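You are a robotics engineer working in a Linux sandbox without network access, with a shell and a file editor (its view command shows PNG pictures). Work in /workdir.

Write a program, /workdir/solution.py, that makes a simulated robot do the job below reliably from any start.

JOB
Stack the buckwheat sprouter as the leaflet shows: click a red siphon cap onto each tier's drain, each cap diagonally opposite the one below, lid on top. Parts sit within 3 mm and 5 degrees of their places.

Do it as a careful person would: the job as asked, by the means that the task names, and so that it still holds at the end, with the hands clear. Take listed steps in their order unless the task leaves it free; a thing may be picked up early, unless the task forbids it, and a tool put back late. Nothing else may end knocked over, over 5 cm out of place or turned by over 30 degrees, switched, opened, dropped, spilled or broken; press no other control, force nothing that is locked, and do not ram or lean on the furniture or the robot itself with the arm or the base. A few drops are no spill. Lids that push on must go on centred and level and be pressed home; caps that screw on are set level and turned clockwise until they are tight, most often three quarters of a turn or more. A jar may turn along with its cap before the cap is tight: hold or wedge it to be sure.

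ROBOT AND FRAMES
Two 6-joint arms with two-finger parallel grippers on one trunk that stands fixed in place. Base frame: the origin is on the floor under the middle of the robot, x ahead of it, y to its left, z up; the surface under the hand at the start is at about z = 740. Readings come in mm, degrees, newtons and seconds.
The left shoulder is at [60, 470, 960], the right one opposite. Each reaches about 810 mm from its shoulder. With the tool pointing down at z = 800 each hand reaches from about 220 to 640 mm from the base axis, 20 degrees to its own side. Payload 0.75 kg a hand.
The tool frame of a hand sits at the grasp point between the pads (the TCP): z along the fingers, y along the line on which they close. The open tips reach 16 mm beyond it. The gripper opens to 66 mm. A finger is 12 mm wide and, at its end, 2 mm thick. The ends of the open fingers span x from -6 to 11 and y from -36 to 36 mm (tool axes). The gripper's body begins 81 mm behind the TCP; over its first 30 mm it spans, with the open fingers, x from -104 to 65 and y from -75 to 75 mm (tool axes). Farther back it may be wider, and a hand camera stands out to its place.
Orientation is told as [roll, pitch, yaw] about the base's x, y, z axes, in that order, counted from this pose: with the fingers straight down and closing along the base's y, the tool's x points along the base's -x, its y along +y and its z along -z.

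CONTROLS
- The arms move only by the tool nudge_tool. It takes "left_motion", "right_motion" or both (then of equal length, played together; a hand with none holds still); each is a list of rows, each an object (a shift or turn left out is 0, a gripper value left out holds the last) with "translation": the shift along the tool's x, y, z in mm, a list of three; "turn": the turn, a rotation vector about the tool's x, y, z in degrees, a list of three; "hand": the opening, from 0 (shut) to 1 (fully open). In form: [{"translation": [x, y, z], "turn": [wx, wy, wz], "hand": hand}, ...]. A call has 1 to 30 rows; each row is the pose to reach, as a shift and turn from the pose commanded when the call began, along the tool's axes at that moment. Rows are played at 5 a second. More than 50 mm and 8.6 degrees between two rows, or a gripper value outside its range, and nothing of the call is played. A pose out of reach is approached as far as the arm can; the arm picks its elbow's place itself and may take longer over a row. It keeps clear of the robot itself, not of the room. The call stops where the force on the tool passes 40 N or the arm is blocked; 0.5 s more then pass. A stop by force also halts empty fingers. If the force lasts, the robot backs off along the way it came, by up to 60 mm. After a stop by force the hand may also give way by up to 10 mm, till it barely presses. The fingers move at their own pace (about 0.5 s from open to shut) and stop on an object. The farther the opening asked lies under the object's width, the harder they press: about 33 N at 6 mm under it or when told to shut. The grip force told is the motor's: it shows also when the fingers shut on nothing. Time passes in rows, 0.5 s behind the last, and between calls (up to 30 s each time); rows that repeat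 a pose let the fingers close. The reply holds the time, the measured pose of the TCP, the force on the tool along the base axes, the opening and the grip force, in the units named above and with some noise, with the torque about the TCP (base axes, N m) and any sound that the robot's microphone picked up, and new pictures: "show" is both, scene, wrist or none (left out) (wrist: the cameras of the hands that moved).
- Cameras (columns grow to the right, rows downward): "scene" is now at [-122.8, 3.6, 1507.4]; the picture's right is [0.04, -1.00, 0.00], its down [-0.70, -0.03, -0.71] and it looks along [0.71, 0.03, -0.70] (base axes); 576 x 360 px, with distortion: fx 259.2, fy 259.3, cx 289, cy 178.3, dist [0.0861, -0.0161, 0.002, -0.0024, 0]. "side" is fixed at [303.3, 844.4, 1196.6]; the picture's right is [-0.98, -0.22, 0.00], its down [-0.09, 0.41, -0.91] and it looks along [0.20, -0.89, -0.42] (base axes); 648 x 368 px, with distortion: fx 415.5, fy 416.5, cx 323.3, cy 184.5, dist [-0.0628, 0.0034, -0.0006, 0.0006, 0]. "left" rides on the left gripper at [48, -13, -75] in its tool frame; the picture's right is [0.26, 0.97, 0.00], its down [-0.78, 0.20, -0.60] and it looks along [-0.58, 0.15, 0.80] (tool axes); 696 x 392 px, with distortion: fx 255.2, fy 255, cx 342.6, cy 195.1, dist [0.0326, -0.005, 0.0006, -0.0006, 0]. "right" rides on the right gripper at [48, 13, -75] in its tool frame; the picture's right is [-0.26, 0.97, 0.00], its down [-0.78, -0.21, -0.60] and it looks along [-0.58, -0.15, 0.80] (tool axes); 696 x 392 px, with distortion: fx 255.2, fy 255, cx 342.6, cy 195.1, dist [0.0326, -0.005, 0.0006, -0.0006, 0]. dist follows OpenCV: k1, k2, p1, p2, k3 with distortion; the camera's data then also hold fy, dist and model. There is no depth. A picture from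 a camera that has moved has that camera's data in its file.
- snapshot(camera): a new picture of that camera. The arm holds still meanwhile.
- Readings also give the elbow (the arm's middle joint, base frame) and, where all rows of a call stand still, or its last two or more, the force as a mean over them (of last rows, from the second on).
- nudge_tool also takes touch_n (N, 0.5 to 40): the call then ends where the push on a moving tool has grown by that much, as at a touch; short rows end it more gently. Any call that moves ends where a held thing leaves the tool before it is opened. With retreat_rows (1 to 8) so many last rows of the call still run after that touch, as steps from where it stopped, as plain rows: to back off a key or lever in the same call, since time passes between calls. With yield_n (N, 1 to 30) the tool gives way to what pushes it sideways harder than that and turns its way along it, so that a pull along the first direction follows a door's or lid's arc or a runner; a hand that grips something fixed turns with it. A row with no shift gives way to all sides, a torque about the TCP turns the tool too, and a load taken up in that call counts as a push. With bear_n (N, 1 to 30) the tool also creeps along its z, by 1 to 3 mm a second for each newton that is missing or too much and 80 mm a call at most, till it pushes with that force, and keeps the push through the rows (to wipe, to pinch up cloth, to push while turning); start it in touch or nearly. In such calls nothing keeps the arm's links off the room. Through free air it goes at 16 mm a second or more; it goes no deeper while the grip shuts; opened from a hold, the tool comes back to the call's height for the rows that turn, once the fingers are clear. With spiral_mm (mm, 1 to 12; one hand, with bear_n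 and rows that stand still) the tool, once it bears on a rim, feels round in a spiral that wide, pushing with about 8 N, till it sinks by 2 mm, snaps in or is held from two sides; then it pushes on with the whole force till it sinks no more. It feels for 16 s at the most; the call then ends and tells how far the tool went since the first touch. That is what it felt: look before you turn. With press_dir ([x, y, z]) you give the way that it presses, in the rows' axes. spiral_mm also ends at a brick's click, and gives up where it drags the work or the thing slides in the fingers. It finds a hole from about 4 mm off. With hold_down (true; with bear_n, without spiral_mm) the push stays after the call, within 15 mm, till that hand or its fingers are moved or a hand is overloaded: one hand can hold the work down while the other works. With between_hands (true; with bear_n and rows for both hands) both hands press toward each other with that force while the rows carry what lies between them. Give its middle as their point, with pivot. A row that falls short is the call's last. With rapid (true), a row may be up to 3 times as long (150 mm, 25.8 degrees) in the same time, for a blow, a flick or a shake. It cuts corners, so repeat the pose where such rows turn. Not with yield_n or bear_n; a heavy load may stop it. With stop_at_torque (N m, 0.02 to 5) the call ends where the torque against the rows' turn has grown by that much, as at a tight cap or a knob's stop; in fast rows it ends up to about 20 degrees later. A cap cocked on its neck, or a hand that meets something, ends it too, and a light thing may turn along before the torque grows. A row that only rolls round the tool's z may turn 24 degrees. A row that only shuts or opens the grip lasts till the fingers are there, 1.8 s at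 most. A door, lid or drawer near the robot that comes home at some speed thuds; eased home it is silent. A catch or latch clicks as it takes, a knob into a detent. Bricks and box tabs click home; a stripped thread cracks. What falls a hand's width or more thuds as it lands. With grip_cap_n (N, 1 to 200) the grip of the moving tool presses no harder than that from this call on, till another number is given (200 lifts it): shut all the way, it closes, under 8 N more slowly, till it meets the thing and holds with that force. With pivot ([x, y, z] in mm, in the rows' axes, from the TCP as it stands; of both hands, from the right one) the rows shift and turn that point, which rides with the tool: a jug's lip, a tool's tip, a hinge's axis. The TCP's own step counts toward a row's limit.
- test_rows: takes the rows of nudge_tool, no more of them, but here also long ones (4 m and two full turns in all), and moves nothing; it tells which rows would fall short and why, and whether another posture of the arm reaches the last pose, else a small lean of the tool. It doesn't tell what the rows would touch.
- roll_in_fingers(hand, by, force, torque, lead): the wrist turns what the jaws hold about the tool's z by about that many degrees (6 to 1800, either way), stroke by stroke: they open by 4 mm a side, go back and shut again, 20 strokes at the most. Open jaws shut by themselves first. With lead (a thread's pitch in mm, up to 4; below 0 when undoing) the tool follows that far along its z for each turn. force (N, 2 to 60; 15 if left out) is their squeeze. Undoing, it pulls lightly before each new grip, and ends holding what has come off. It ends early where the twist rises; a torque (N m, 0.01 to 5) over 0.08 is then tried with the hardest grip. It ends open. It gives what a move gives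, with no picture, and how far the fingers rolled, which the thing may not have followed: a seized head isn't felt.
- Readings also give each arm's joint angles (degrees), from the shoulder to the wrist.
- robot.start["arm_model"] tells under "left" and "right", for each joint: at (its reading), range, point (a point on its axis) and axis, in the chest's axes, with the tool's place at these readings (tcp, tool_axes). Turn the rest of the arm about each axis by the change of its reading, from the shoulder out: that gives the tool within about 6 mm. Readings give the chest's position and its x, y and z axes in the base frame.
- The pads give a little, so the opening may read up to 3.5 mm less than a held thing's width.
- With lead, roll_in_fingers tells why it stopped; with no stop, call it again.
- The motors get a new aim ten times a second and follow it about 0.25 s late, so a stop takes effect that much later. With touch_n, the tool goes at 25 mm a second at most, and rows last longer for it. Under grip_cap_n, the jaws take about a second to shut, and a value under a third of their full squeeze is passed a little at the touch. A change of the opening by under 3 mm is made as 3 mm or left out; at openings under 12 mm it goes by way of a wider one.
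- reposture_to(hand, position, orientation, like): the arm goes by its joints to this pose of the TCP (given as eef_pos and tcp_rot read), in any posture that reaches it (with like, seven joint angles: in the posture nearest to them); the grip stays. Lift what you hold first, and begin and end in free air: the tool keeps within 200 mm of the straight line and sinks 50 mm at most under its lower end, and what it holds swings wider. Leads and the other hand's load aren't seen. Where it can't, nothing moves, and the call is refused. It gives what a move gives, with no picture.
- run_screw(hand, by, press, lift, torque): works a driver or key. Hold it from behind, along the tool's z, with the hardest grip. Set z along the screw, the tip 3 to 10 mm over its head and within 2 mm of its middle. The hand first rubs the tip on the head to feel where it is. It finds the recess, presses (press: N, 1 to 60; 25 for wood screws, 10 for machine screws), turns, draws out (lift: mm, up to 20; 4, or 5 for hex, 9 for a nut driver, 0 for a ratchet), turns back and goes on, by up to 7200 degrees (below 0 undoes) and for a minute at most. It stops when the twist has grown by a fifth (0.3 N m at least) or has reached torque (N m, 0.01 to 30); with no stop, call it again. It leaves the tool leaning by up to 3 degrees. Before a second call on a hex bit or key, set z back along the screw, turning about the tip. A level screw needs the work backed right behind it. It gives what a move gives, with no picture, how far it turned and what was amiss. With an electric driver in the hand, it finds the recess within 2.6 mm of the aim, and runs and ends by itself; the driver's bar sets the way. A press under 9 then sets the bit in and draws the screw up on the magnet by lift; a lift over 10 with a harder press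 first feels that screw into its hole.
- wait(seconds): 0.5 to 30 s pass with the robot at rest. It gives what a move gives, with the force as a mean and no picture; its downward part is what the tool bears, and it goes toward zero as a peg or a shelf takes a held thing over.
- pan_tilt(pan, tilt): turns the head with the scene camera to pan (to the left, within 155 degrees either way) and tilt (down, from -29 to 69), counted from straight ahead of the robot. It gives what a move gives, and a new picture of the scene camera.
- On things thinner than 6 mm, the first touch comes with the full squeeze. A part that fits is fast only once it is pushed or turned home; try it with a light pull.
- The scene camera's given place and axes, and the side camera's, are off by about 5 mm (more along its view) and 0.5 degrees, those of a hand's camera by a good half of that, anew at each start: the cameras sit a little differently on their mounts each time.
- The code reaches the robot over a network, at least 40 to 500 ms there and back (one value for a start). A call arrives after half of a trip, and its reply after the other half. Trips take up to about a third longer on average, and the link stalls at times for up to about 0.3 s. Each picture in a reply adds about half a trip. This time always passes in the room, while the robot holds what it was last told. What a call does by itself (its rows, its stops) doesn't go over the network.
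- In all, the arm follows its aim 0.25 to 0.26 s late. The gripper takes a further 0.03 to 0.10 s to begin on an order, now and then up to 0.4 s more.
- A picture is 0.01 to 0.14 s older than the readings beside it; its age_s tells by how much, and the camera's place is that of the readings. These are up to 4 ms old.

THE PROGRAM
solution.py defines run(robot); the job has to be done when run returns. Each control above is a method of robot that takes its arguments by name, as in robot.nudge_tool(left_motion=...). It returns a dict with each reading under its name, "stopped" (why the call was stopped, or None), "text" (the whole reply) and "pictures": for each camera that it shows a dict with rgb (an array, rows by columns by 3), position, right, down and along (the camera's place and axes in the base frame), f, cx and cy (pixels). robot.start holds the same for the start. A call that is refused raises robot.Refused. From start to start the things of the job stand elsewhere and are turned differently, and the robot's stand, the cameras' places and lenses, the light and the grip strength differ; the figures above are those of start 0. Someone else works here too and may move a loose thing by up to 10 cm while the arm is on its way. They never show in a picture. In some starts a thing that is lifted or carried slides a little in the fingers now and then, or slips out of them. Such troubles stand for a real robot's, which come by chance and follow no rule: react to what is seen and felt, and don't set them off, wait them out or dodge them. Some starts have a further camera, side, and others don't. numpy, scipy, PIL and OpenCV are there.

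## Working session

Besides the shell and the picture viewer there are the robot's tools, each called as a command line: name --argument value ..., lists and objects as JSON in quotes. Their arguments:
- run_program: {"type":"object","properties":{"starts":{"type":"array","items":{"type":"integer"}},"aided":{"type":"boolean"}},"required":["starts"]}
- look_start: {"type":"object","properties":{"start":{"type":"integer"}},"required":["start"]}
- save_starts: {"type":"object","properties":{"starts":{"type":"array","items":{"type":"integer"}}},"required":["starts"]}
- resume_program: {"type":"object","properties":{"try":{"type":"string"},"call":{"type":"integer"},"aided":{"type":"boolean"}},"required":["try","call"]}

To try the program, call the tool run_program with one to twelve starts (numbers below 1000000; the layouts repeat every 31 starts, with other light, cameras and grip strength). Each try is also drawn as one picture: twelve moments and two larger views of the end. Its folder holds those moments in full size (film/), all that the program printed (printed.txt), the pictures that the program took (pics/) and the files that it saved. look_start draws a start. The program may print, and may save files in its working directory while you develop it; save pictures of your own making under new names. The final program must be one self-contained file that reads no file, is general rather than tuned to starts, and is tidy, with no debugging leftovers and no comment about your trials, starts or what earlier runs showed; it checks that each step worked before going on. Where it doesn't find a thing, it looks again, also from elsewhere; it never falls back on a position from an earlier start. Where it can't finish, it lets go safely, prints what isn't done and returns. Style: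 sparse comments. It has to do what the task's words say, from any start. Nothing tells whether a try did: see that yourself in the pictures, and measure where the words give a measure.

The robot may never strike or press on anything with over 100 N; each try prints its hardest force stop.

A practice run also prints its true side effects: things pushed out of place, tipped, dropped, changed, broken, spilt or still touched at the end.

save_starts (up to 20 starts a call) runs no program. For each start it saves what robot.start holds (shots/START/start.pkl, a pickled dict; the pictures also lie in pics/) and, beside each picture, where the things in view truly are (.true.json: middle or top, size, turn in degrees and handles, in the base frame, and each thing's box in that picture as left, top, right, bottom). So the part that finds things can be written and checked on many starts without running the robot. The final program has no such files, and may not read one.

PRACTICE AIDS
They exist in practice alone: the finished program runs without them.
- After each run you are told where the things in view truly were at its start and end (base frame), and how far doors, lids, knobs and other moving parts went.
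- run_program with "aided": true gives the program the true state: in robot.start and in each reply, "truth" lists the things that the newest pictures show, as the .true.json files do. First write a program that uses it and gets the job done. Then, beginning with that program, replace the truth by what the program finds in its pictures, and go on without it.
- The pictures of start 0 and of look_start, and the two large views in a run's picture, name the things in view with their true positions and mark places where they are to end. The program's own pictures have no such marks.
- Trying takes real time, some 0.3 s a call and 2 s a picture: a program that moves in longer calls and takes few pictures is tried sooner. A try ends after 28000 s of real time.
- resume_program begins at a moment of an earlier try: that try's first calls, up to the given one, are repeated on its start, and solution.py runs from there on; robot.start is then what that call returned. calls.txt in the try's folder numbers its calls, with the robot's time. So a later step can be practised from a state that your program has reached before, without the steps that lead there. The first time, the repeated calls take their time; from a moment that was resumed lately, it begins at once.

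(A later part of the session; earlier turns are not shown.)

```bash
cd /workdir; cat runs/024_start39/notes.txt | head -100; cat runs/024_start39/printed.txt; wc -l src/*.py
```

```text
#2 SURVEY
#8   fit0 tier e sup 0.55 seen 1.00 chi 2.8 [-16.3   4.6 -10.3   2.3   3.4  -1.7]
#10   fit2 tier s sup 0.81 seen 1.00 chi 2.2 [2.  0.2 3.5 0.2 0.3 0.2]
#12   fit4 tier s sup 0.70 seen 1.00 chi 2.6 [-0.7 -1.3 -1.5 -0.4 -0.3  0.4]
#14   fit6 tier e sup 0.62 seen 1.00 chi 0.6 [ 4.1  2.5 -0.8 -0.1  0.1  0.8]
#14 inspect tier True [634.5 250.6 762.7] lean 0 ax 46 true [621.0, 251.0, 763.0] y-94.0 t0
#18 inspect cap True [467.9 370.  752.5] lean 0 ax 122 true [454.0, 368.0, 753.0] y-94.0 t0
#22 inspect cap True [523.  365.9 752.1] lean 0 ax 102 true [509.0, 364.0, 753.0] y-94.0 t0
#29   fit16 lid e sup 0.71 seen 0.98 chi 2.3 [-10.    6.    2.8  -2.2  -2.7   6.7]
#31   fit18 lid e sup 0.80 seen 1.00 chi 1.8 [1.7 4.  2.8 0.6 0.2 0.2]
#33   fit20 lid e sup 0.69 seen 1.00 chi 2.3 [ 2.8  2.  -1.5  0.2  0.2  0.1]
#35   fit22 tier e sup 0.55 seen 1.00 chi 1.3 [-7.7 -0.6  0.2 -0.1  0.5  1.1]
#35 inspect tier True [ 577.5 -299.2  763.5] lean 0 ax 18 true [578.0, -301.0, 763.0] y-176.0 t0
#39 inspect cap True [ 442.4 -415.1  753.9] lean 0 ax 9 true [441.0, -417.0, 753.0] y-86.0 t0
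#39 FETCH_BASIN
#41   fit28 basin e sup 0.45 seen 0.98 chi 1.5 [-2.3  8.6 -3.5 -0.3  0.3  1.1]
#41 inspect basin True [589.4 -24.7 756.8] lean 0 ax 144 true [587.0, -27.0, 758.0] y-27.0 t0
#41 easiest right basin [589.4 -24.7 756.8] from [  44.  650. -188.    8.  -23.   19.] to [  67.  573. -187.  -22.   -9.  -67.]
#43   fit30 basin e sup 0.49 seen 0.99 chi 1.2 [-0.7  1.   0.8  0.   0.2  0.1]
#45   fit32 basin e sup 0.35 seen 0.79 chi 1.1 [-0.3 -0.4 -0.6 -0.  -0.2  0.1]
#45 CANDIDATES
#45   fit34 basin e sup 0.48 seen 0.57 chi 0.9 [-5.1  0.2  2.2 -0.1  1.7 -0.1]
#45   fit35 basin e sup 0.35 seen 0.80 chi 0.0 [-0.  0. -0.  0.  0.  0.]
#45 SETBACK the right arm cannot reach [533.  -8. 805.]
#49 FETCH_BASIN
#52   fit36 basin e sup 0.19 seen 0.89 chi 1.3 [-0.5  0.  -1.4 -0.5  0.3 -0.2]
#52   fit37 basin e sup 0.31 seen 0.87 chi 3.1 [14.  -0.5 -0.  -1.8  8.4 -3.9]
#52 CANDIDATES
#52   fit38 basin e sup 0.39 seen 0.99 chi 0.5 [ 0.1  6.4 -0.1 -0.2  0.1  0.7]
#52   fit39 basin e sup 0.39 seen 0.83 chi 0.4 [-0.1 -4.9 -0.  -0.1  0.  -0.8]
#52 inspect basin True [604.8   3.2 760.1] lean 30 ax 65 true [587.0, -27.0, 758.0] y-27.0 t0
#52 easiest left basin [604.8   3.2 760.1] from [ -44.  698. -162.  -17.  -46.   20.] to [ -67.  572. -188.   33.  -14.   67.]
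#58   fit40 basin e sup 0.04 seen 0.92 chi 1.0 [-3.9  1.6 -2.3  0.4  0.3 -0.2]
#58   fit41 basin e sup 0.14 seen 0.78 chi 1.9 [-5.  15.8 -5.4  2.1  0.5  6.2]
#58 CANDIDATES
#58   fit42 basin e sup 0.27 seen 0.66 chi 0.1 [ 0.  -0.3 -0.2  0.   0.1  0. ]
#58   fit43 basin e sup 0.15 seen 0.47 chi 0.2 [-0.1 -1.6  0.  -0.  -0.6  0.1]
#58 SETBACK the basin has moved
#62 FETCH_BASIN
#65   fit44 basin e sup 0.24 seen 0.90 chi 2.0 [-1.7 -0.4  4.9 -0.6 -2.9 -0.7]
#65 CANDIDATES
#65   fit46 basin e sup 0.38 seen 0.72 chi 0.0 [ 0. -0. -0. -0.  0.  0.]
#65   fit47 basin e sup 0.37 seen 0.65 chi 0.6 [-0.2 -7.1  0.  -0.1  0.1 -0.1]
#65 inspect basin True [642.3 -11.6 735.5] lean 38 ax 63 true [587.0, -27.0, 758.0] y-27.0 t0
#65 easiest None
#65 SETBACK no hand can reach the basin
#69 FETCH_BASIN
#69 easiest None
#69 SETBACK no hand can reach the basin
#69 FETCH_BASIN
#69 easiest None
#69 SETBACK no hand can reach the basin
#69 FETCH_BASIN
#69 easiest None
#69 SETBACK no hand can reach the basin
#69 FETCH_BASIN
#69 easiest None
#69 SETBACK no hand can reach the basin
#69 SETBACK no hand can reach the basin
#69 left offsets [-0.3 -0.2  0.4  0.6 -4.5  0.9] mount [ 47.  -10.8 -75.4] lag [[0.13, -0.18, 0.13, 0.2, 0.19, 0.12], [-0.13, -2.52, -0.7, -0.14, -0.22, -0.15]]
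#69 right offsets [-1.7  0.6 -1.1  4.3  1.3  0.9] mount [ 45.7   9.4 -68.7] lag [[0.13, -0.18, 0.13, 0.2, 0.23, 0.15], [-0.13, -2.5, -0.78, -0.2, -0.22, -0.15]]
#69 cpu 45
Not done: basin, lowest tier, lowest cap, middle tier, middle cap, top tier, top cap, lid, straightening (no hand can reach the basin).
   92 src/p0_geom.py
  320 src/p1_vision.py
   37 src/p2_arm.py
  191 src/p3_things.py
  228 src/p4_motion.py
  256 src/p5_bench.py
  127 src/p6_hands.py
  254 src/p7_job.py
 1505 total
```

```bash
cd /workdir; cat src/p7_job.py
```

```text
class Job(Handling):
    """The steps of the leaflet. The stack is built where both hands can reach it."""

    SITE = 305.0

    def get_ready(self):
        for arm in self.arms:
            arm.go_home()
        self.survey()
        for arm in self.arms:
            for x, y in ((300, 120), (300, 200), (280, 50)):
                self.travel(arm, flat(x, y * arm.side, TABLE + 110, -70 * arm.side) @ frame(DOWN))
                if arm.calibrate_camera():
                    break
            mine = sorted((part for part in self.loose if part.middle()[1] * arm.side > 0 and part.kind != "basin"),
                          key=lambda part: (part.kind == "cap", norm(part.middle() - arm.shoulder)))
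            # Seeing one part from several sides tells the arm's joint offsets.
            for part, spin in itertools.product(mine[:1], (0, 60, -60)):
                part.inspected |= bool(self.sight(arm, part, self.over(arm, part.value[:3, 3], spin)))
            for part in mine[1:]:
                self.inspect(part)

    def choose(self, parts, seats):
        """The easiest way to bring one of the parts to one of these seats on the stack."""
        way = self.easiest(self.ways(parts, [self.top.value @ seat for seat in seats]))
        if way:
            return *way[:3], inv(self.top.value) @ way[3]
        shoulder = min((arm.shoulder for arm in self.arms), key=lambda place: norm(place - self.top.middle()))
        way = self.easiest([(awkward + norm(way[-1][:3, 3] - shoulder) / 5, *way)
                            for awkward, *way in self.ways(parts[:1], self.rests(parts[0]))])
        if way:
            self.carry(*way)
        raise Setback(f"no hand can bring the {parts[0].kind} to the stack")

    def add_to_stack(self, part, z):
        level = flat(*part.value[:2, 3], z, bearing(part.value[:3, 0]))
        self.estimate.assume(part, level, [30, 30, 0.5, 0.1, 0.1, 30])
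        self.loose.remove(part)
        self.wanted[part.kind] -= 1
        self.top = part

    def fetch_basin(self):
        basin = self.parts("basin")[0]
        sites = sorted(self.rests(basin, self.SITE, 15), key=lambda place: abs(place[1, 3]))[:4]
        way = self.easiest(self.ways([basin], sites))
        if way is None:
            raise Setback("no hand can reach the basin")
        self.carry(*way)
        self.look(self.active, basin)
        self.add_to_stack(basin, TABLE + basin.height)

    def seats(self, kind):
        """Where the next tier or the lid may sit on the stack. A half turn puts a drain opposite the one below."""
        turns = [180] if kind == self.top.kind else range(0, 360, 90)
        return [flat(0, 0, HEIGHT[kind] - FOOT, turn) for turn in turns]

    def seated(self, part):
        """Whether the part sits down in the stack. Caught on the rim, it leans, or it stands high and askew."""
        for seat in self.seats(part.kind):
            miss = np.abs(six_of(inv(self.top.value @ seat) @ part.pose()))
            askew = miss[:2].min() > 2 or miss[5] > 2
            if norm(miss[:2]) < 12 and miss[2] < (4 if askew else 7) and norm(miss[3:5]) < 1.8 and miss[5] < 5:
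                return True
        return False

    def next_tier(self, tiers):
        """The tier and the seat that make this and the later tiers and caps easiest to reach."""
        def effort(tier, level, seat):
            place = self.top.value @ seat @ flat(0, 0, level * (tier.height - FOOT), 180 * level)
            cap = max(arm.strain(self.over(arm, apply(place, CAP_HOME))) for arm in self.arms)
            return cap + min(awkward + arm.strain(tier.value @ grip) + arm.strain(place @ grip)
                             for awkward, arm, _, grip, _ in self.ways([tier], [place]))

        def total(plan):
            order, k = plan
            return norm(order[0].middle() - self.top.middle()) / 30 * (self.top.kind == "basin") \
                + sum(efforts[tier, level, k] for level, tier in enumerate(order))

        seats = self.seats("tier")
        efforts = {(tier, level, k): effort(tier, level, seat)
                   for tier in tiers for level in range(len(tiers)) for k, seat in enumerate(seats)}
        order, k = min(itertools.product(itertools.permutations(tiers), range(len(seats))), key=total)
        return order[:1], [seats[k]]

    def nest(self, arm, part, grip, seat):
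        def goal(above):
            return raised(self.top.value @ seat @ inv(part.value), above)

        self.take(arm, part, grip)
        for _ in range(4):
            self.look(arm, self.top, goal(0))
            self.travel(arm, goal(FOOT + 17))
            self.glance(arm)
            arm.settle(goal(FOOT + 4), 0.8)
            arm.lower(goal(-2))
            self.glance(arm)
            if self.seated(part):
                break
        self.release(arm)
        for spin in (0, 45):
            self.look(arm, part, self.over(arm, part.value[:3, 3], spin))
            if self.seated(part):
                return part
        raise Setback(f"the {part.kind} does not sit down in the stack")

    def stack(self, kind):
        parts = self.parts(kind)
        part = next((part for part in parts if self.seated(part)), None)
        if part is None:
            plan = self.next_tier(parts) if kind == "tier" else (parts, self.seats(kind))
            part = self.nest(*self.choose(*plan))
        self.add_to_stack(part, self.top.value[2, 3] + part.height - FOOT)
        for arm in self.arms:
            arm.clicked = False

    def sight_drain(self, arm):
        tier, pic = self.top, self.glance(arm)
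        self.measure(arm, pic, tier)
        self.estimate.loosen(tier, [1, 1, 0, 0, 0, 0])
        guess = self.estimate.predict(lambda: inv(arm.eye()) @ tier.value @ frame(p=DRAIN),
                                      [arm.offsets, arm.mount, tier], np.full(6, 0.1))
        fit = fit_edges(pic, drain_edges, guess[0], np.linalg.cholesky(guess[1]), dark_green_inside)
        if fit.support > 0.35 and fit.seen > 0.4:
            self.estimate.correct(guess, fit)

    def set_cap(self, arm, cap, grip, seat):
        def goal(above):
            return raised(self.top.value @ seat @ inv(cap.value), above)

        def sinks_to(above, within):
            arm.lower(goal(above))
            return arm.clicked or arm.tool()[2, 3] < goal(above + within)[2, 3]

        self.take(arm, cap, grip)
        for _ in range(6):
            self.look(arm, self.top, goal(0))
            self.travel(arm, goal(50))
            self.sight_drain(arm)
            arm.settle(goal(DRAIN_HEIGHT + 4), 0.6)
            if sinks_to(5, 4) and sinks_to(0, 6):
                arm.press(28, arm.tool()[2, 3] - goal(-3)[2, 3])
                return self.release(arm)
        raise Setback("the cap does not find the drain")

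    def cap_gap(self):
        """How far the cap on the top tier's drain is from home; infinite where none shows from any side."""
        arm, tier = self.nearest_arm(self.top), self.top
        for spin in (0, 50, -50):
            pic = self.look(arm, tier, self.over(arm, tier.value[:3, 3], spin))
            gap = cap_height(pic, inv(pic.pose) @ tier.value)
            if gap < 5:
                return gap
        return np.inf

    def push_cap(self):
        """Presses a cap that stands on the drain with the shut fingertips."""
        arm, place = self.nearest_arm(self.top), apply(self.top.value, CAP_HOME)
        R = self.over(arm, place)[:3, :3]
        on_cap = frame(R, place - R @ TIP)
        self.travel(arm, raised(on_cap, 30), 0)
        arm.settle(raised(on_cap, 8), 1)
        arm.lower(on_cap)
        arm.press(35, 5)
        arm.glide(raised(on_cap, 30))

    def upright_caps(self):
        for _ in range(6):
            caps = self.parts("cap")
            fallen = [cap for cap in caps if lean_of(cap.value) > 45]
            if not fallen:
                return caps
            self.turn_cap(fallen[0])
        raise Setback("a fallen cap will not stand up")

    def fit_cap(self):
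        def at_drain():
            place = apply(self.top.value, DRAIN)
            return [cap for cap in self.loose if cap.kind == "cap" and norm((cap.middle() - place)[:2]) < 20]

        if not at_drain() or self.cap_gap() == np.inf:
            self.set_cap(*self.choose(self.upright_caps(), [flat(*CAP_HOME, turn) for turn in range(0, 360, 30)]))
        fitted = at_drain()
        for pushes in range(4):
            gap = self.cap_gap()
            if gap == np.inf:
                raise Setback("the cap is not on the drain")
            if any(arm.clicked for arm in self.arms) or pushes > 1 and gap < 0.6:
                self.loose = [part for part in self.loose if part not in fitted]
                self.wanted["cap"] -= 1
                return
            self.push_cap()
        raise Setback("the cap does not click home")

    def slant(self, arm):
        lid = self.top
        diagonal = wrap(bearing(lid.value[:3, 0]) + 45 - bearing(lid.middle() - arm.shoulder), 90)
        for spin in (0, 20, -20):
            offset = basin_offset(self.look(arm, lid, self.over(arm, lid.middle(), diagonal + spin)), lid)
            if offset is not None:
                return offset
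        raise Setback("the basin does not show under the stack")

    def straighten(self):
        """The play of the joints adds up. A pinch on the knob draws the lid back over the basin's middle."""
        lid, arm = self.top, self.nearest_arm(self.top)
        for limit in (1.6, 1.6, 2.0, 2.5):
            offset = self.slant(arm)
            if norm(offset) < limit:
                return
            turns = [rot([0, 0, bearing(offset) + across]) @ DOWN for across in (90, -90)]
            pinches = [frame(R, offset + 7 * UP - R @ TIP) for R in turns]
            self.pinch(arm, lid, min(pinches, key=lambda grip: arm.strain(lid.value @ grip)), 0.6)
            arm.let_go(lid)
        raise Setback("the stack slants")

    def recover(self):
        """Gets the working hand empty and clear."""
        arm = self.active
        if arm and arm.load:
            self.unload(arm)
        if arm:
            self.travel(arm, raised(arm.tool(), 5), None)
        self.park()

    def persist(self, step, *arguments, tries=7):
        for attempt in range(tries):
            try:
                if attempt:
                    self.recover()
                return step(*arguments)
            except (Setback, self.robot.Refused) as trouble:
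                reason = str(trouble)
        raise Setback(reason)


def run(robot):
    job = Job(robot)
    steps = [("finding the parts", job.get_ready), ("basin", job.fetch_basin)]
    for level in ("lowest", "middle", "top"):
        steps += [(f"{level} tier", job.stack, "tier"), (f"{level} cap", job.fit_cap)]
    steps += [("lid", job.stack, "lid"), ("straightening", job.straighten)]
    try:
        while steps:
            job.persist(*steps[0][1:])
            steps.pop(0)
        print("The sprouter is stacked.")
    except Setback as trouble:
        print(f"Not done: {', '.join(step[0] for step in steps)} ({trouble}).")
    try:
        job.persist(job.recover, tries=3)
    except Setback as trouble:
        print(f"The hands are not clear ({trouble}).")
```

```bash
cd /workdir; cat src/p6_hands.py src/p4_motion.py
```

```text
class Handling(Bench):
    """Taking parts, putting them down and righting fallen caps."""

    def free_spots(self, part, x, gap):
        """Places on the bare strip of table in front of the trays with room for the part, roomiest if none has."""
        spots = np.array([[x, y, TABLE] for y in range(-300, 301, 20)])
        others = np.concatenate([apply(other.value, other.hull()) for other in self.others(part)] + [np.zeros((1, 3))])
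        room = np.abs(spots[:, None, :2] - others[:, :2]).max(2).min(1) - part.half
        return spots[room >= min(gap, room.max())]

    def suits(self, arm, part, pose, openings=GAPE):
        """Whether the hand can get to this pose and open there."""
        return self.lift_needed(apply(pose, hand_points(openings[part.kind])), 2, part) <= 0 \
            and arm.reaches(pose, raised(pose, 50))

    def easiest(self, ways):
        """Of ways given as (awkwardness, arm, part, grip, place), the easiest that can be done, or None."""
        def effort(way):
            awkward, arm, part, grip, place = way
            return awkward + arm.strain(part.pose() @ grip) + arm.strain(place @ grip)

        for _, arm, part, grip, place in sorted(ways, key=effort)[:2000]:
            if (part.holder or self.suits(arm, part, part.value @ grip)) \
                    and self.suits(arm, part, place @ grip, LET_GO):
                return arm, part, grip, place
        return None

    def ways(self, parts, places):
        return [(awkward, arm, part, grip, place) for part, arm in itertools.product(parts, self.arms)
                for grip, awkward in grips(part, arm.side) for place in places]

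    def pinch(self, arm, part, grip, within=1.3):
        def above(height):
            return shifted(part.value @ grip, height * (part.value[:3, 2] if lean_of(part.value) < 45 else UP))

        part.inspected = False
        before = part.middle()
        self.look(arm, part, above(0))
        if norm(part.middle() - before) > 10 and not self.suits(arm, part, above(0)):
            raise Setback(f"the {part.kind} has moved")
        self.travel(arm, above(36))
        if not self.measure(arm, self.glance(arm), part):
            raise Setback(f"the {part.kind} is not under the hand")
        arm.glide(above(26), GAPE[part.kind])
        arm.settle(above(0), within, 4)
        arm.set_opening(0)
        if not arm.holds(part):
            arm.set_opening(GAPE[part.kind])
            raise Setback(f"the fingers missed the {part.kind}")

    def take(self, arm, part, grip):
        self.pinch(arm, part, grip)
        goal = part.value @ grip
        # The pads centre the part and line it up; only its place along them is left open.
        relation = step_of(six_of(inv(arm.tool()) @ goal) * [1, 0, 1, 0, 1, 0]) @ inv(grip)
        self.estimate.reset(part, relation, in_hand(relation, [1, 0.4, 1, 0.7, 0.8, 0.5]))
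        part.holder, arm.load = arm, part
        arm.glide(raised(goal, 30))
        self.glance(arm)

    def release(self, arm):
        part = arm.load
        self.estimate.reset(part, part.pose(), [3, 3, 3, 2, 2, 2])
        part.holder, arm.load = None, None
        arm.let_go(part)

    def put_down(self, arm, place):
        """Sets the load on the table, turned like place."""
        def goal(above):
            return raised(place @ inv(part.value), TABLE + above - apply(place, part.hull())[:, 2].min())

        part = arm.load
        self.travel(arm, goal(30))
        arm.glide(goal(12))
        arm.lower(goal(-1.5))
        self.release(arm)

    def rests(self, part, x=265, gap=35):
        spots = self.free_spots(part, x, gap + 60 * (part.kind == "cap"))
        return [frame(quarter, spot + part.height * UP) for spot in spots for quarter in QUARTERS]

    def unload(self, arm):
        """Puts aside what the hand holds, or notes where it must have fallen."""
        part = arm.load
        arm.set_opening(0)
        if arm.holds(part):
            self.travel(arm, raised(arm.tool(), 10))
            with contextlib.suppress(Setback):
                self.glance(arm)
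            way = self.easiest([(0, arm, part, inv(part.value), place) for place in self.rests(part)])
            if way is None:
                raise Setback(f"there is no room to put the {part.kind} down")
            self.put_down(arm, way[-1])
        else:
            pose = part.pose()
            level = flat(*pose[:3, 3], bearing(pose[:3, 0]))
            drop = self.lift_needed(apply(level, part.hull() * [0.3, 0.3, 1]), 0) - 8
            self.estimate.reset(part, raised(level, min(drop, 0)), [12, 12, 5, 3, 3, 8])
            part.holder, arm.load = None, None

    def turn_cap(self, cap):
        """Takes a fallen cap with the hand leaning toward its closed end and sets it down leaning the other way.
        Where the hand can't lean so, the cap is first laid down the right way round."""
        def hand(middle, way, lean, flip):
            R = rot([0, 0, way]) @ rot([0, lean, 0]) @ rot([0, 0, flip]) @ DOWN
            return frame(R, middle - R @ (TIP - 3 * UP))

        lying = lean_of(cap.value) < 135
        spots, ways = self.free_spots(cap, 290, 110)[::2] + cap.height / 2 * UP, []
        for arm, flip, spot in itertools.product(self.arms, (0, 180), spots):
            there, back = (42, -36) if flip else (36, -42)
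            inward = bearing(arm.shoulder - spot)
            for way in [bearing(cap.value[:3, 2])] if lying else range(0, 360, 45):
                for awkward, first, last, turns in ((0, there, back, range(0, 360, 30)), (20, 0, 0, (inward,)),
                                                    (25, -20, -20, (inward,))):
                    grip = inv(cap.value) @ hand(cap.middle(), way, first, flip)
                    ways += [(awkward, arm, cap, grip, hand(spot, turn, last, flip) @ inv(grip)) for turn in turns]
        way = self.easiest(ways)
        if way is None:
            raise Setback("no hand can get at the fallen cap")
        self.carry(*way)

    def carry(self, arm, part, grip, place):
        self.take(arm, part, grip)
        self.put_down(arm, place)


class Arm:
    """Moves one arm by true tool poses, allowing for its joint offsets and its friction."""

    REACH, WRIST, WIDE = 602.0, 200.0, 66.0
    SAG = np.array([0, -1.3, -0.32, 0, 0, 0])
    STICK = np.array([0.13, 1.12, 0.45, 0.2, 0.22, 0.15])
    DRIFT = np.array([0.05, 0.06, 0.08, 0.12, 0.12, 0.12])

    def __init__(self, robot, name, estimate):
        self.robot, self.name, self.estimate = robot, name, estimate
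        self.chain = Chain(robot.start, name)
        self.shoulder = self.chain.points[1]
        self.side = np.sign(self.shoulder[1])
        self.home = frame(DOWN, self.shoulder + [210, 50 * self.side, 30])
        self.lag = np.array([self.SAG, self.SAG + self.STICK, self.SAG - self.STICK])
        self.load, self.clicked = None, False
        self.read(robot.start)
        self.aim = self.chain.pose(self.q)
        self.lens = Picture(robot.start["pictures"][name])
        self.mount = estimate.reset(Unknown(), inv(self.aim) @ self.lens.pose, [2.5, 2.5, 3, 0.3, 0.3, 0.3])
        usual = frame(DOWN, [450, 200 * self.side, TABLE + 80])
        J = self.chain.pose_and_jacobian(self.chain.solve(usual, self.seed(usual)))[1][:3]
        prior = np.linalg.inv(np.diag(np.array([2, 1.2, 1.5, 4, 2.5, 3]) ** -2) + J.T @ J / 25)
        self.offsets = estimate.reset(Unknown(), np.zeros(6), np.linalg.cholesky(prior))
        self.looked_from = self.q

    def read(self, reply):
        def reading(key):
            return np.array(reply[f"{self.name}_{key}"], float)

        pose = frame(Rotation.from_euler("xyz", reading("tcp_rot"), degrees=True).as_matrix() @ DOWN, reading("eef_pos"))
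        rough = reading("joint angles")[self.chain.used]
        fine = self.chain.solve(pose, rough)
        self.q = rough if fine is None else fine
        self.opening, self.force = float(reading("opening")), reading("ft_force")
        heard = [line for line in reply.get("text", "").splitlines() if line.startswith("heard")]
        self.clicked |= any("snap" in line or "click" in line for line in heard)

    def tool(self):
        return self.chain.pose(self.q + self.offsets.value)

    def eye(self):
        return self.tool() @ self.mount.value

    def bulk(self):
        """Points on the hand and its load, in tool axes."""
        if not self.load:
            return hand_points(self.WIDE)
        hull = self.load.hull()
        return np.concatenate([hand_points(self.opening), apply(self.load.value, np.r_[hull, hull * [0.5, 0.5, 1]])])

    def polar(self, pose):
        """Bearing, radius and height about the shoulder, then the tool's lean and spin."""
        offset = pose[:3, 3] - self.shoulder
        R = rot([0, 0, -bearing(offset)]) @ pose[:3, :3] @ DOWN
        axis = np.cross(UP, R[:, 2])
        lean = unit(axis) * np.degrees(np.arctan2(norm(axis), R[2, 2]))
        return np.array([bearing(offset), norm(offset[:2]), offset[2], *lean[:2], bearing(rot(-lean) @ R[:, 0])])

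    def unpolar(self, v):
        R = rot([0, 0, v[0]]) @ rot([v[3], v[4], 0]) @ rot([0, 0, v[5]]) @ DOWN
        return frame(R, self.shoulder + v[1] * heading(v[0]) + v[2] * UP)

    def seed(self, pose):
        v, sense = self.polar(pose), np.sign(self.chain.axes[0, 2])
        return np.array([sense * v[0], 40, 70, 0, 70, -sense * v[5]])

    def stretch(self, pose):
        return norm(pose[:3, 3] - self.WRIST * pose[:3, 2] - self.shoulder)

    def strain(self, pose):
        spin = wrap(bearing(-pose[:3, 0]) - bearing(pose[:3, 3] - self.shoulder))
        return (max(0, self.stretch(pose) - 555) / 25) ** 3 + (spin / 120) ** 2 + (spin / 150) ** 10

    def joints_for(self, pose, near=None, spare=0):
        if self.stretch(pose) > self.REACH - spare:
            return None
        q = self.chain.solve(pose, self.seed(pose) if near is None else near + self.offsets.value)
        if q is None or q[4] < 12 + spare:
            return None
        q = q - self.offsets.value
        low, high = self.chain.range.T
        return q if (q > low + 3).all() and (q < high - 3).all() and abs(q[5]) < 169 - spare else None

    def reaches(self, *poses):
        return all(self.joints_for(pose, spare=4) is not None for pose in poses)

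    def line(self, start, goal, pace=25):
        a, b = self.polar(start), self.polar(goal)
        d = b - a
        count = max(norm(goal[:3, 3] - start[:3, 3]) / pace, norm([d[3], d[4], d[0] + d[5]]) / 7, 1)
        return [self.unpolar(v) for v in np.linspace(a, b, int(np.ceil(count)) + 1)[1:]]

    def play(self, aims, opening=None, **options):
        """Commands these poses, as they would be read, one after the other."""
        poses, last = [], self.aim
        for aim in aims:
            step = six_of(inv(last) @ aim)
            count = int(max(norm(step[:3]) / 48, norm(step[3:]) / 8.3)) + 1
            poses += [last @ step_of(step * (i + 1) / count) for i in range(count)]
            last = aim
        hand = {} if opening is None else {"hand": float(min(1, opening / self.WIDE))}
        for first in range(0, len(poses), 30):
            batch = poses[first:first + 30]
            steps = [six_of(inv(self.aim) @ pose) for pose in batch]
            rows = [{"translation": s[:3].tolist(), "turn": s[3:].tolist(), **hand} for s in steps]
            reply = self.robot.nudge_tool(**{f"{self.name}_motion": rows}, **options)
            self.read(reply)
            self.aim = self.chain.pose(self.q) if reply["stopped"] else batch[-1]
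            if reply["stopped"]:
                raise Setback(f"the {self.name} arm was stopped: {reply['stopped']}")
        return reply

    def follow(self, path, opening=None, free=True):
        q, aims = self.q, []
        for pose in path:
            ahead = self.joints_for(pose, q)
            if ahead is None:
                raise Setback(f"the {self.name} arm cannot reach {pose[:3, 3].round()}")
            sense = np.where(np.abs(ahead - q) > 0.04 / len(path), np.sign(ahead - q), 0).astype(int)
            q = ahead
            aims.append(q + self.lag[sense, range(6)])
        self.play([self.chain.pose(a) for a in aims + [aims[-1], aims[-1], q + self.lag[0]]], opening)
        if free and len(path) < 3:
            self.lag[sense, range(6)] += 0.2 * np.clip(q - self.q, -0.6, 0.6)
            self.lag[0] = self.lag[1:].mean(0)

    def glide(self, goal, opening=None):
        self.follow(self.line(self.tool(), goal), opening)

    def lower(self, goal):
        """Moves slowly, so that the joints keep in step and any touch is gentle."""
        self.follow(self.line(self.tool(), goal, 2), free=False)

    def settle(self, goal, within, tries=5):
        for _ in range(tries):
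            self.glide(goal)
            miss = apply(self.tool(), TIP) - apply(goal, TIP)
            if norm(miss * [1, 1, 0.4]) < within:
                return

    def press(self, force, travel):
        """Pushes straight down, harder and harder, till a click, the force or the travel; then eases off."""
        q, lowest = self.q, self.tool()[2, 3] - travel
        for bend in np.arange(1, 7, 0.45):
            if self.clicked or norm(self.force) > force or self.tool()[2, 3] < lowest:
                break
            self.play([self.chain.pose(q + self.lag[0] + [0, 1 + bend, 0.3 * bend, 0, 0, 0])])
        self.play([self.chain.pose(self.q + self.lag[0])] * 2)

    def set_opening(self, opening):
        self.play([self.aim] * 2, opening)

    def holds(self, part):
        low, high = GRIPPED[part.kind]
        return low < self.opening < high

    def let_go(self, part):
        self.set_opening(LET_GO[part.kind])
        self.glide(raised(self.tool(), 40))

    def go_home(self):
        self.read(self.robot.reposture_to(hand=self.name, position=self.home[:3, 3].tolist(), orientation=[0, 0, 0]))
        self.aim = self.home

    def picture(self):
        reply = self.play([self.aim], show="wrist")
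        self.estimate.loosen(self.offsets, self.DRIFT * np.sqrt(min(norm(self.q - self.looked_from) / 20, 2)))
        self.looked_from = self.q
        pic = Picture(reply["pictures"][self.name])
        pic.pose = self.eye()
        return pic

    def hide_fingers(self, pic, opening):
        for body in finger_bodies(opening):
            pic.hide(apply(inv(self.mount.value), body), 1)

    def hide_load(self, pic):
        if self.load:
            pic.hide(apply(inv(self.mount.value) @ self.load.value, self.load.hull()), 3)

    def calibrate_camera(self):
        """Finds how the camera sits on its mount from the outline of the open fingers."""
        pic = self.picture()
        prediction = self.estimate.predict(lambda: inv(self.mount.value), [self.mount], [0.3] * 3 + [0.2] * 3)
        edges = finger_edges(self.opening)
        fit = fit_edges(pic, lambda eye: edges, prediction[0], np.linalg.cholesky(prediction[1]), dark_inside)
        if fit.support < 0.7:
            return False
        self.estimate.correct(prediction, fit)
        return True


def hand_points(opening):
    """Points on the fingers, the camera and the gripper's body, in tool axes."""
    fingers = [finger_points(opening, side, rise) for side in (1, -1) for rise in (0, 20, 40, 60)]
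    camera = list(itertools.product((35, 65), (-30, 0, 30), (-62,)))
    body = list(itertools.product((-104, -60, -20, 20, 65), (-75, -25, 25, 75), (-81,)))
    return np.concatenate(fingers + [camera, body])


def grips(part, side):
    """Ways to hold a part: the tool's pose in the part's axes, and how awkward that is."""
    def grip(turn, pad, spin=0, tilt=0):
        R = rot([0, 0, spin]) @ rot([0, -tilt, 0]) @ DOWN
        return flat(0, 0, 0, turn) @ frame(R, pad - R @ TIP)

    if part.kind in ("cap", "lid"):
        pad, turns = (-12.5 * UP, range(0, 360, 30)) if part.kind == "cap" else (7 * UP, range(0, 360, 90))
        return [(grip(turn, pad, 0, tilt), abs(tilt) / 2) for turn in turns for tilt in (0, 15, -15)]
    # The camera sits off centre and sees into a held box well on one side of the fingers only.
    return [(grip(turn, [HALF - WALL / 2, -along * way, -19], 90 * way, tilt),
             along / 20 + abs(tilt) / 10 + (way != side) * (8 if part.kind == "tier" else 0))
            for turn in range(0, 360, 90) for way in (1, -1)
            for along, tilt in ((0, 0), (0, 12), (0, 24), (20, 24), (18, 36), (0, -12), (0, -24))]


def in_hand(relation, sigma):
    """Turns a play in the fingers, given in tool axes, into steps in the held part's axes."""
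    pad = inv(relation) @ frame(p=TIP - [0, 0, 6])
    return np.array([six_of(pad @ step @ inv(pad)) / 1e-3 for step in TINY_STEPS]).T * sigma


GAPE = {"basin": 24.0, "tier": 20.0, "lid": 44.0, "cap": 28.0}
LET_GO = {"basin": 16.0, "tier": 16.0, "lid": 36.0, "cap": 21.0}
GRIPPED = {"basin": (0.8, 6), "tier": (0.8, 6), "lid": (18, 25), "cap": (11, 17)}
```

```bash
cd /workdir; cat src/p5_bench.py
```

```text
class Bench:
    """The two arms and what they know of the parts: moving about, looking and searching."""

    FIT_NOISE = [0.3, 0.3, 0.5, 0.25, 0.25, 0.15]
    SUPPORT = {"basin": 0.21, "tier": 0.35, "lid": 0.45, "cap": 0.35}
    ROUGH = [12, 12, 2, 0.2, 0.2, 4]

    def __init__(self, robot):
        self.robot, self.estimate = robot, Estimate()
        self.arms = [Arm(robot, name, self.estimate) for name in ("left", "right")]
        self.wanted = {"basin": 1, "tier": 3, "cap": 3, "lid": 1}
        self.loose, self.top, self.active = [], None, None

    def others(self, part=None):
        return [other for other in self.loose + [self.top] if other and other is not part and not other.holder]

    def ground(self, place):
        """The height at which a cap comes to rest at this place."""
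        inside = [box for box in self.others() if box.kind != "cap"
                  and np.abs(apply(inv(box.value), [*place[:2], box.value[2, 3]])[:2]).max() < HALF]
        return max((box.value[2, 3] + FLOOR * (box.kind != "lid") for box in inside), default=(TABLE + TRAY) / 2)

    def lift_needed(self, points, margin, grasped=None):
        """How far these points must rise to clear everything by the margin. A grasp may reach into trays and boxes."""
        x, _, z = points.T
        lift = (np.where(x < PLINTH_FRONT + margin, PLINTH_TOP, TABLE - 5 if grasped else TRAY_RIM) - z).max()
        for part in self.others(grasped):
            pose = frame(p=part.middle() + part.height / 2 * UP) if part.kind == "cap" else part.value
            local = apply(inv(pose), points)
            out = np.abs(local[:, :2]).max(1)
            top = np.where(out < part.half + margin, 0, -np.inf)
            if part.kind == "lid":
                top[out < KNOB_RADIUS + margin] = KNOB_HEIGHT
            elif part.kind != "cap" and grasped:
                top[out < HALF - WALL - margin] = FLOOR - 5
            lift = max(lift, (top - local[:, 2]).max())
        return lift + margin

    def park(self):
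        if self.active:
            self.travel(self.active, raised(self.active.home, -20))
            self.active.go_home()
            self.active = None

    def travel(self, arm, goal, opening=Arm.WIDE):
        """Moves over whatever stands in the way; the other arm is parked first."""
        if self.active is not arm:
            self.park()
            self.active = arm
        bulk, start = arm.bulk(), arm.tool()
        track = [start] + arm.line(start, goal)
        heights = np.array([p[2, 3] + max(0, self.lift_needed(apply(p, bulk), 16)) for p in track])
        heights[1:-1] = np.maximum.reduce([heights[:-2], heights[1:-1], heights[2:]])
        heights = np.minimum(np.maximum.accumulate(heights), np.maximum.accumulate(heights[::-1])[::-1])
        path = [start]
        for pose in [raised(p, z - p[2, 3]) for p, z in zip(track, heights)] + [goal]:
            if not np.allclose(pose, path[-1], atol=1e-3):
                path += arm.line(path[-1], pose)
        arm.follow(path[1:] or [goal], None if arm.load else opening)

    def over(self, arm, place, spin=0):
        """A tool pose at this place, leaning outward where it is far away."""
        v = arm.polar(frame(DOWN, place))
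        return arm.unpolar([*v[:3], 0, -np.clip((v[1] - 580) / 4, 0, 35), spin])

    def nearest_arm(self, part):
        return min(self.arms, key=lambda arm: norm(arm.shoulder - part.middle()) - 80 * (arm is self.active))

    def viewpoints(self, arm, part, near):
        """Tool poses, turned like near and not far from it, from which the part shows well."""
        lens = arm.lens
        lens.free[:] = 1
        arm.hide_fingers(lens, arm.opening if arm.load else arm.WIDE)
        arm.hide_load(lens)
        across = np.arange(-180, 181, 20.0)
        shifts = np.array(list(itertools.product(across, across, np.arange(30, 170, 20.0))))
        marks = part.hull()
        marks = apply(inv(near @ arm.mount.value), apply(part.value, marks[:len(marks) // 2]) - shifts[:, None])
        shown = sample(blur(lens.free, 25 if part.kind == "cap" else 8) ** 2, lens.project(marks)).mean(1)
        cost = 0.002 * norm(marks).mean(1) + 0.001 * norm(shifts) - 1.3 * shown
        if arm.load:
            front = apply(near @ arm.load.value, arm.load.hull())[:, 0].min() + shifts[:, 0]
            cost += 0.4 * (front < PLINTH_FRONT + 15)
        bulk, used = arm.bulk(), []
        for shift in shifts[np.argsort(cost)[:900]]:
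            pose = shifted(near, shift)
            points = apply(pose, bulk)
            sight = np.linspace(part.value[:3, 3], (pose @ arm.mount.value)[:3, 3], 30)[1:]
            if all(norm(shift - other) > 45 for other in used) and points[:, 0].max() < TABLE_BACK \
                    and max(self.lift_needed(points, 16), self.lift_needed(sight, 3, part)) <= 0 and arm.reaches(pose):
                used.append(shift)
                yield pose

    def candidates(self, pic, part):
        """The two poses within a hand's width at which the part's outline fits the picture best."""
        free = part is not self.top
        spread = np.diag([14, 14, 12, 6, 6, 12] if free else [14, 14, 1, 0.3, 0.3, 8])
        steps = [(x, y, 0, yaw) for x, y in itertools.product(range(-80, 81, 40), repeat=2)
                 for yaw in ((0, 30, -30) if free and max(abs(x), abs(y)) < 80 else (0,))]
        fits = [part.fit_outline(pic, inv(pic.pose) @ part.value @ flat(*step), spread) for step in steps]
        taken, found = [other.value for other in self.others(part)], []
        for fit in sorted(fits, key=lambda fit: -fit.score):
            pose = pic.pose @ fit.pose
            if fit.seen > 0.4 and all(norm((pose - other)[:3, 3]) > 10 for other in taken + found):
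                found.append(pose)
        return found[:2]

    def play(self, part):
        """How far a part may have shifted since it was last seen."""
        if part.holder:
            return in_hand(part.value, [4, 0.5, 4, 1, 6, 1])
        if part.kind == "cap":
            return [12, 12, 4, 0.1, 0.1, 0.1]
        return [12, 12, 0.5, 0.1, 0.1, 8] if part is self.top else [12, 12, 4, 3, 3, 8]

    def measure(self, arm, pic, part):
        """Updates the estimate from the picture, allowing that the part has shifted. False where it doesn't show."""
        def attempt(method=part.fit):
            guess = estimate.predict(view, [arm.offsets, arm.mount, part], self.FIT_NOISE)
            return method(pic, guess[0], np.linalg.cholesky(guess[1])), guess, estimate.cov.copy(), part.value

        def view():
            return inv(arm.eye()) @ part.pose()

        def better(old, new):
            margin = 1.3 if old[0].surprise < 5 else 0.9
            return new if new[0].support > max(enough, margin * old[0].support) and new[0].seen > 0.7 * old[0].seen else old

        estimate, enough = self.estimate, self.SUPPORT[part.kind]
        play = self.play(part)
        best = attempt()
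        estimate.loosen(part, play)
        best = better(best, attempt())
        if best[0].support < enough + 0.15 and not part.holder and part.kind != "cap":
            for pose in self.candidates(pic, part):
                estimate.reset(part, pose, play)
                best = better(best, attempt())
        fit, guess, estimate.cov, part.value = best
        if fit.support < enough:
            return False
        estimate.correct(guess, fit)
        if part.kind == "tier" and not part.holder:
            if part.seeds is None:
                estimate.turn(part, drain_corner(pic, fit.pose))
            else:
                fit, guess, _, _ = attempt(part.fit_outline)
                estimate.correct(guess, fit)
            part.learn_seeds(pic, view())
        pic.pose = arm.eye()
        return True

    def glance(self, arm):
        """Takes a picture with the hand's camera and checks in it how the load sits."""
        pic, load = arm.picture(), arm.load
        arm.hide_fingers(pic, arm.opening)
        if load:
            self.estimate.loosen(load, in_hand(load.value, [0.4, 0.1, 0.4, 0.3, 0.4, 0.2]))
            if not arm.holds(load) or load.kind != "basin" and not self.measure(arm, pic, load):
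                raise Setback(f"the {load.kind} does not sit in the fingers")
            arm.hide_load(pic)
        return pic

    def sight(self, arm, part, near):
        """Measures the part from a good viewpoint or two; returns the picture, or None where it isn't found."""
        for pose in itertools.islice(self.viewpoints(arm, part, near), 2):
            self.travel(arm, pose)
            pic = self.glance(arm)
            if self.measure(arm, pic, part):
                return pic
        return None

    def look(self, arm, part, near=None):
        pic = self.sight(arm, part, self.over(arm, part.value[:3, 3]) if near is None else near)
        if pic is None:
            part.inspected = False
            raise Setback(f"the {part.kind} is not where it was")
        return pic

    def find_cap(self, arm, cap):
        """Looks at a cap from two sides to see where and how it lies."""
        def places(pic):
            eye = pic.pose[:3, 3]
            for ray in (pic.pose[:3, :3] @ pic.rays(spot)[0] for spot in red_spots(pic)):
                track = (eye + ray * (z - eye[2]) / min(ray[2], -0.1) for z in np.arange(eye[2] - 60, TABLE, -1.0))
                place = next(p for p in track if p[2] < self.ground(p) + cap.height / 2)
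                if all(norm(place - other.middle()) > 18 for other in self.others(cap) if other.kind == "cap"):
                    yield place

        pics = []
        for spin in (-45, 45, 0, 90, -90):
            for pose in itertools.islice(self.viewpoints(arm, cap, self.over(arm, cap.middle(), spin)), 1):
                self.travel(arm, pose)
                pic = self.glance(arm)
                place = min(places(pic), key=lambda p: norm(p - cap.middle()), default=None)
                if place is not None and norm((place - cap.middle())[:2]) < (25 if pics else 150):
                    cap.value = frame(p=place + cap.height / 2 * UP)
                    pics.append(pic)
            if len(pics) > 1:
                self.estimate.reset(cap, cap_posture(pics, cap.middle()), [3, 3, 3, 0.2, 0.2, 0.2])
                if self.measure(arm, pics[-1], cap):
                    return True
                pics.pop()
        return False

    def inspect(self, part):
        """Has a close look at a loose part, and forgets it if it isn't there."""
        arm, part.seeds = self.nearest_arm(part), None
        if part.kind == "cap":
            part.inspected = self.find_cap(arm, part)
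        else:
            part.inspected = any(self.sight(arm, part, self.over(arm, part.value[:3, 3], spin)) for spin in (0, 60))
        if not part.inspected:
            self.loose.remove(part)

    def survey(self, pic=None):
        """Adds the parts that an overview shows and that aren't known yet."""
        if pic is None:
            self.park()
            pic = Picture(self.robot.pan_tilt(pan=0, tilt=50)["pictures"]["scene"])
        if self.top:
            rim = apply(self.top.value, self.top.hull())
            pic.hide(apply(inv(pic.pose), np.r_[rim, rim * [1, 1, 0] + TABLE * UP]), 4)
        for kind, pose in spot_parts(pic, self.top is None):
            known = [part for part in self.loose if part.kind == kind]
            if self.wanted[kind] and all(norm((pose - part.value)[:2, 3]) > part.half + 20 for part in known):
                self.loose.append(self.estimate.reset(Part(kind), pose, self.ROUGH))

    def searches(self, kind):
        """Looks for missing parts: with the head, inside the tiers, then from above with the hands."""
        yield
        yield self.survey()
        for tier in self.others() if kind == "cap" else []:
            if tier.kind == "tier":
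                yield self.loose.append(self.estimate.reset(Part(kind), raised(tier.value, CAP_HOME[2]), self.ROUGH))
        for arm, y, spin in itertools.product(self.arms, (350, 120), (70, -70)):
            self.travel(arm, self.over(arm, [330, y * arm.side, TABLE + 220], spin))
            yield self.survey(self.glance(arm))

    def parts(self, kind):
        """The loose parts of a kind; if any lie on something else or close by the stack, only those."""
        def in_the_way(part):
            return part.middle()[2] > TRAY + part.height / 2 + 6 \
                or self.top and norm((part.middle() - self.top.middle())[:2]) < 150

        for _ in self.searches(kind):
            for part in sorted(self.loose, key=lambda p: self.nearest_arm(p) is not self.active):
                if part.kind == kind and not part.inspected:
                    self.inspect(part)
            found = [part for part in self.loose if part.kind == kind]
            if len(found) >= self.wanted[kind]:
                break
        if not found:
            raise Setback(f"no {kind} is in sight")
        return list(filter(in_the_way, found)) or found
```

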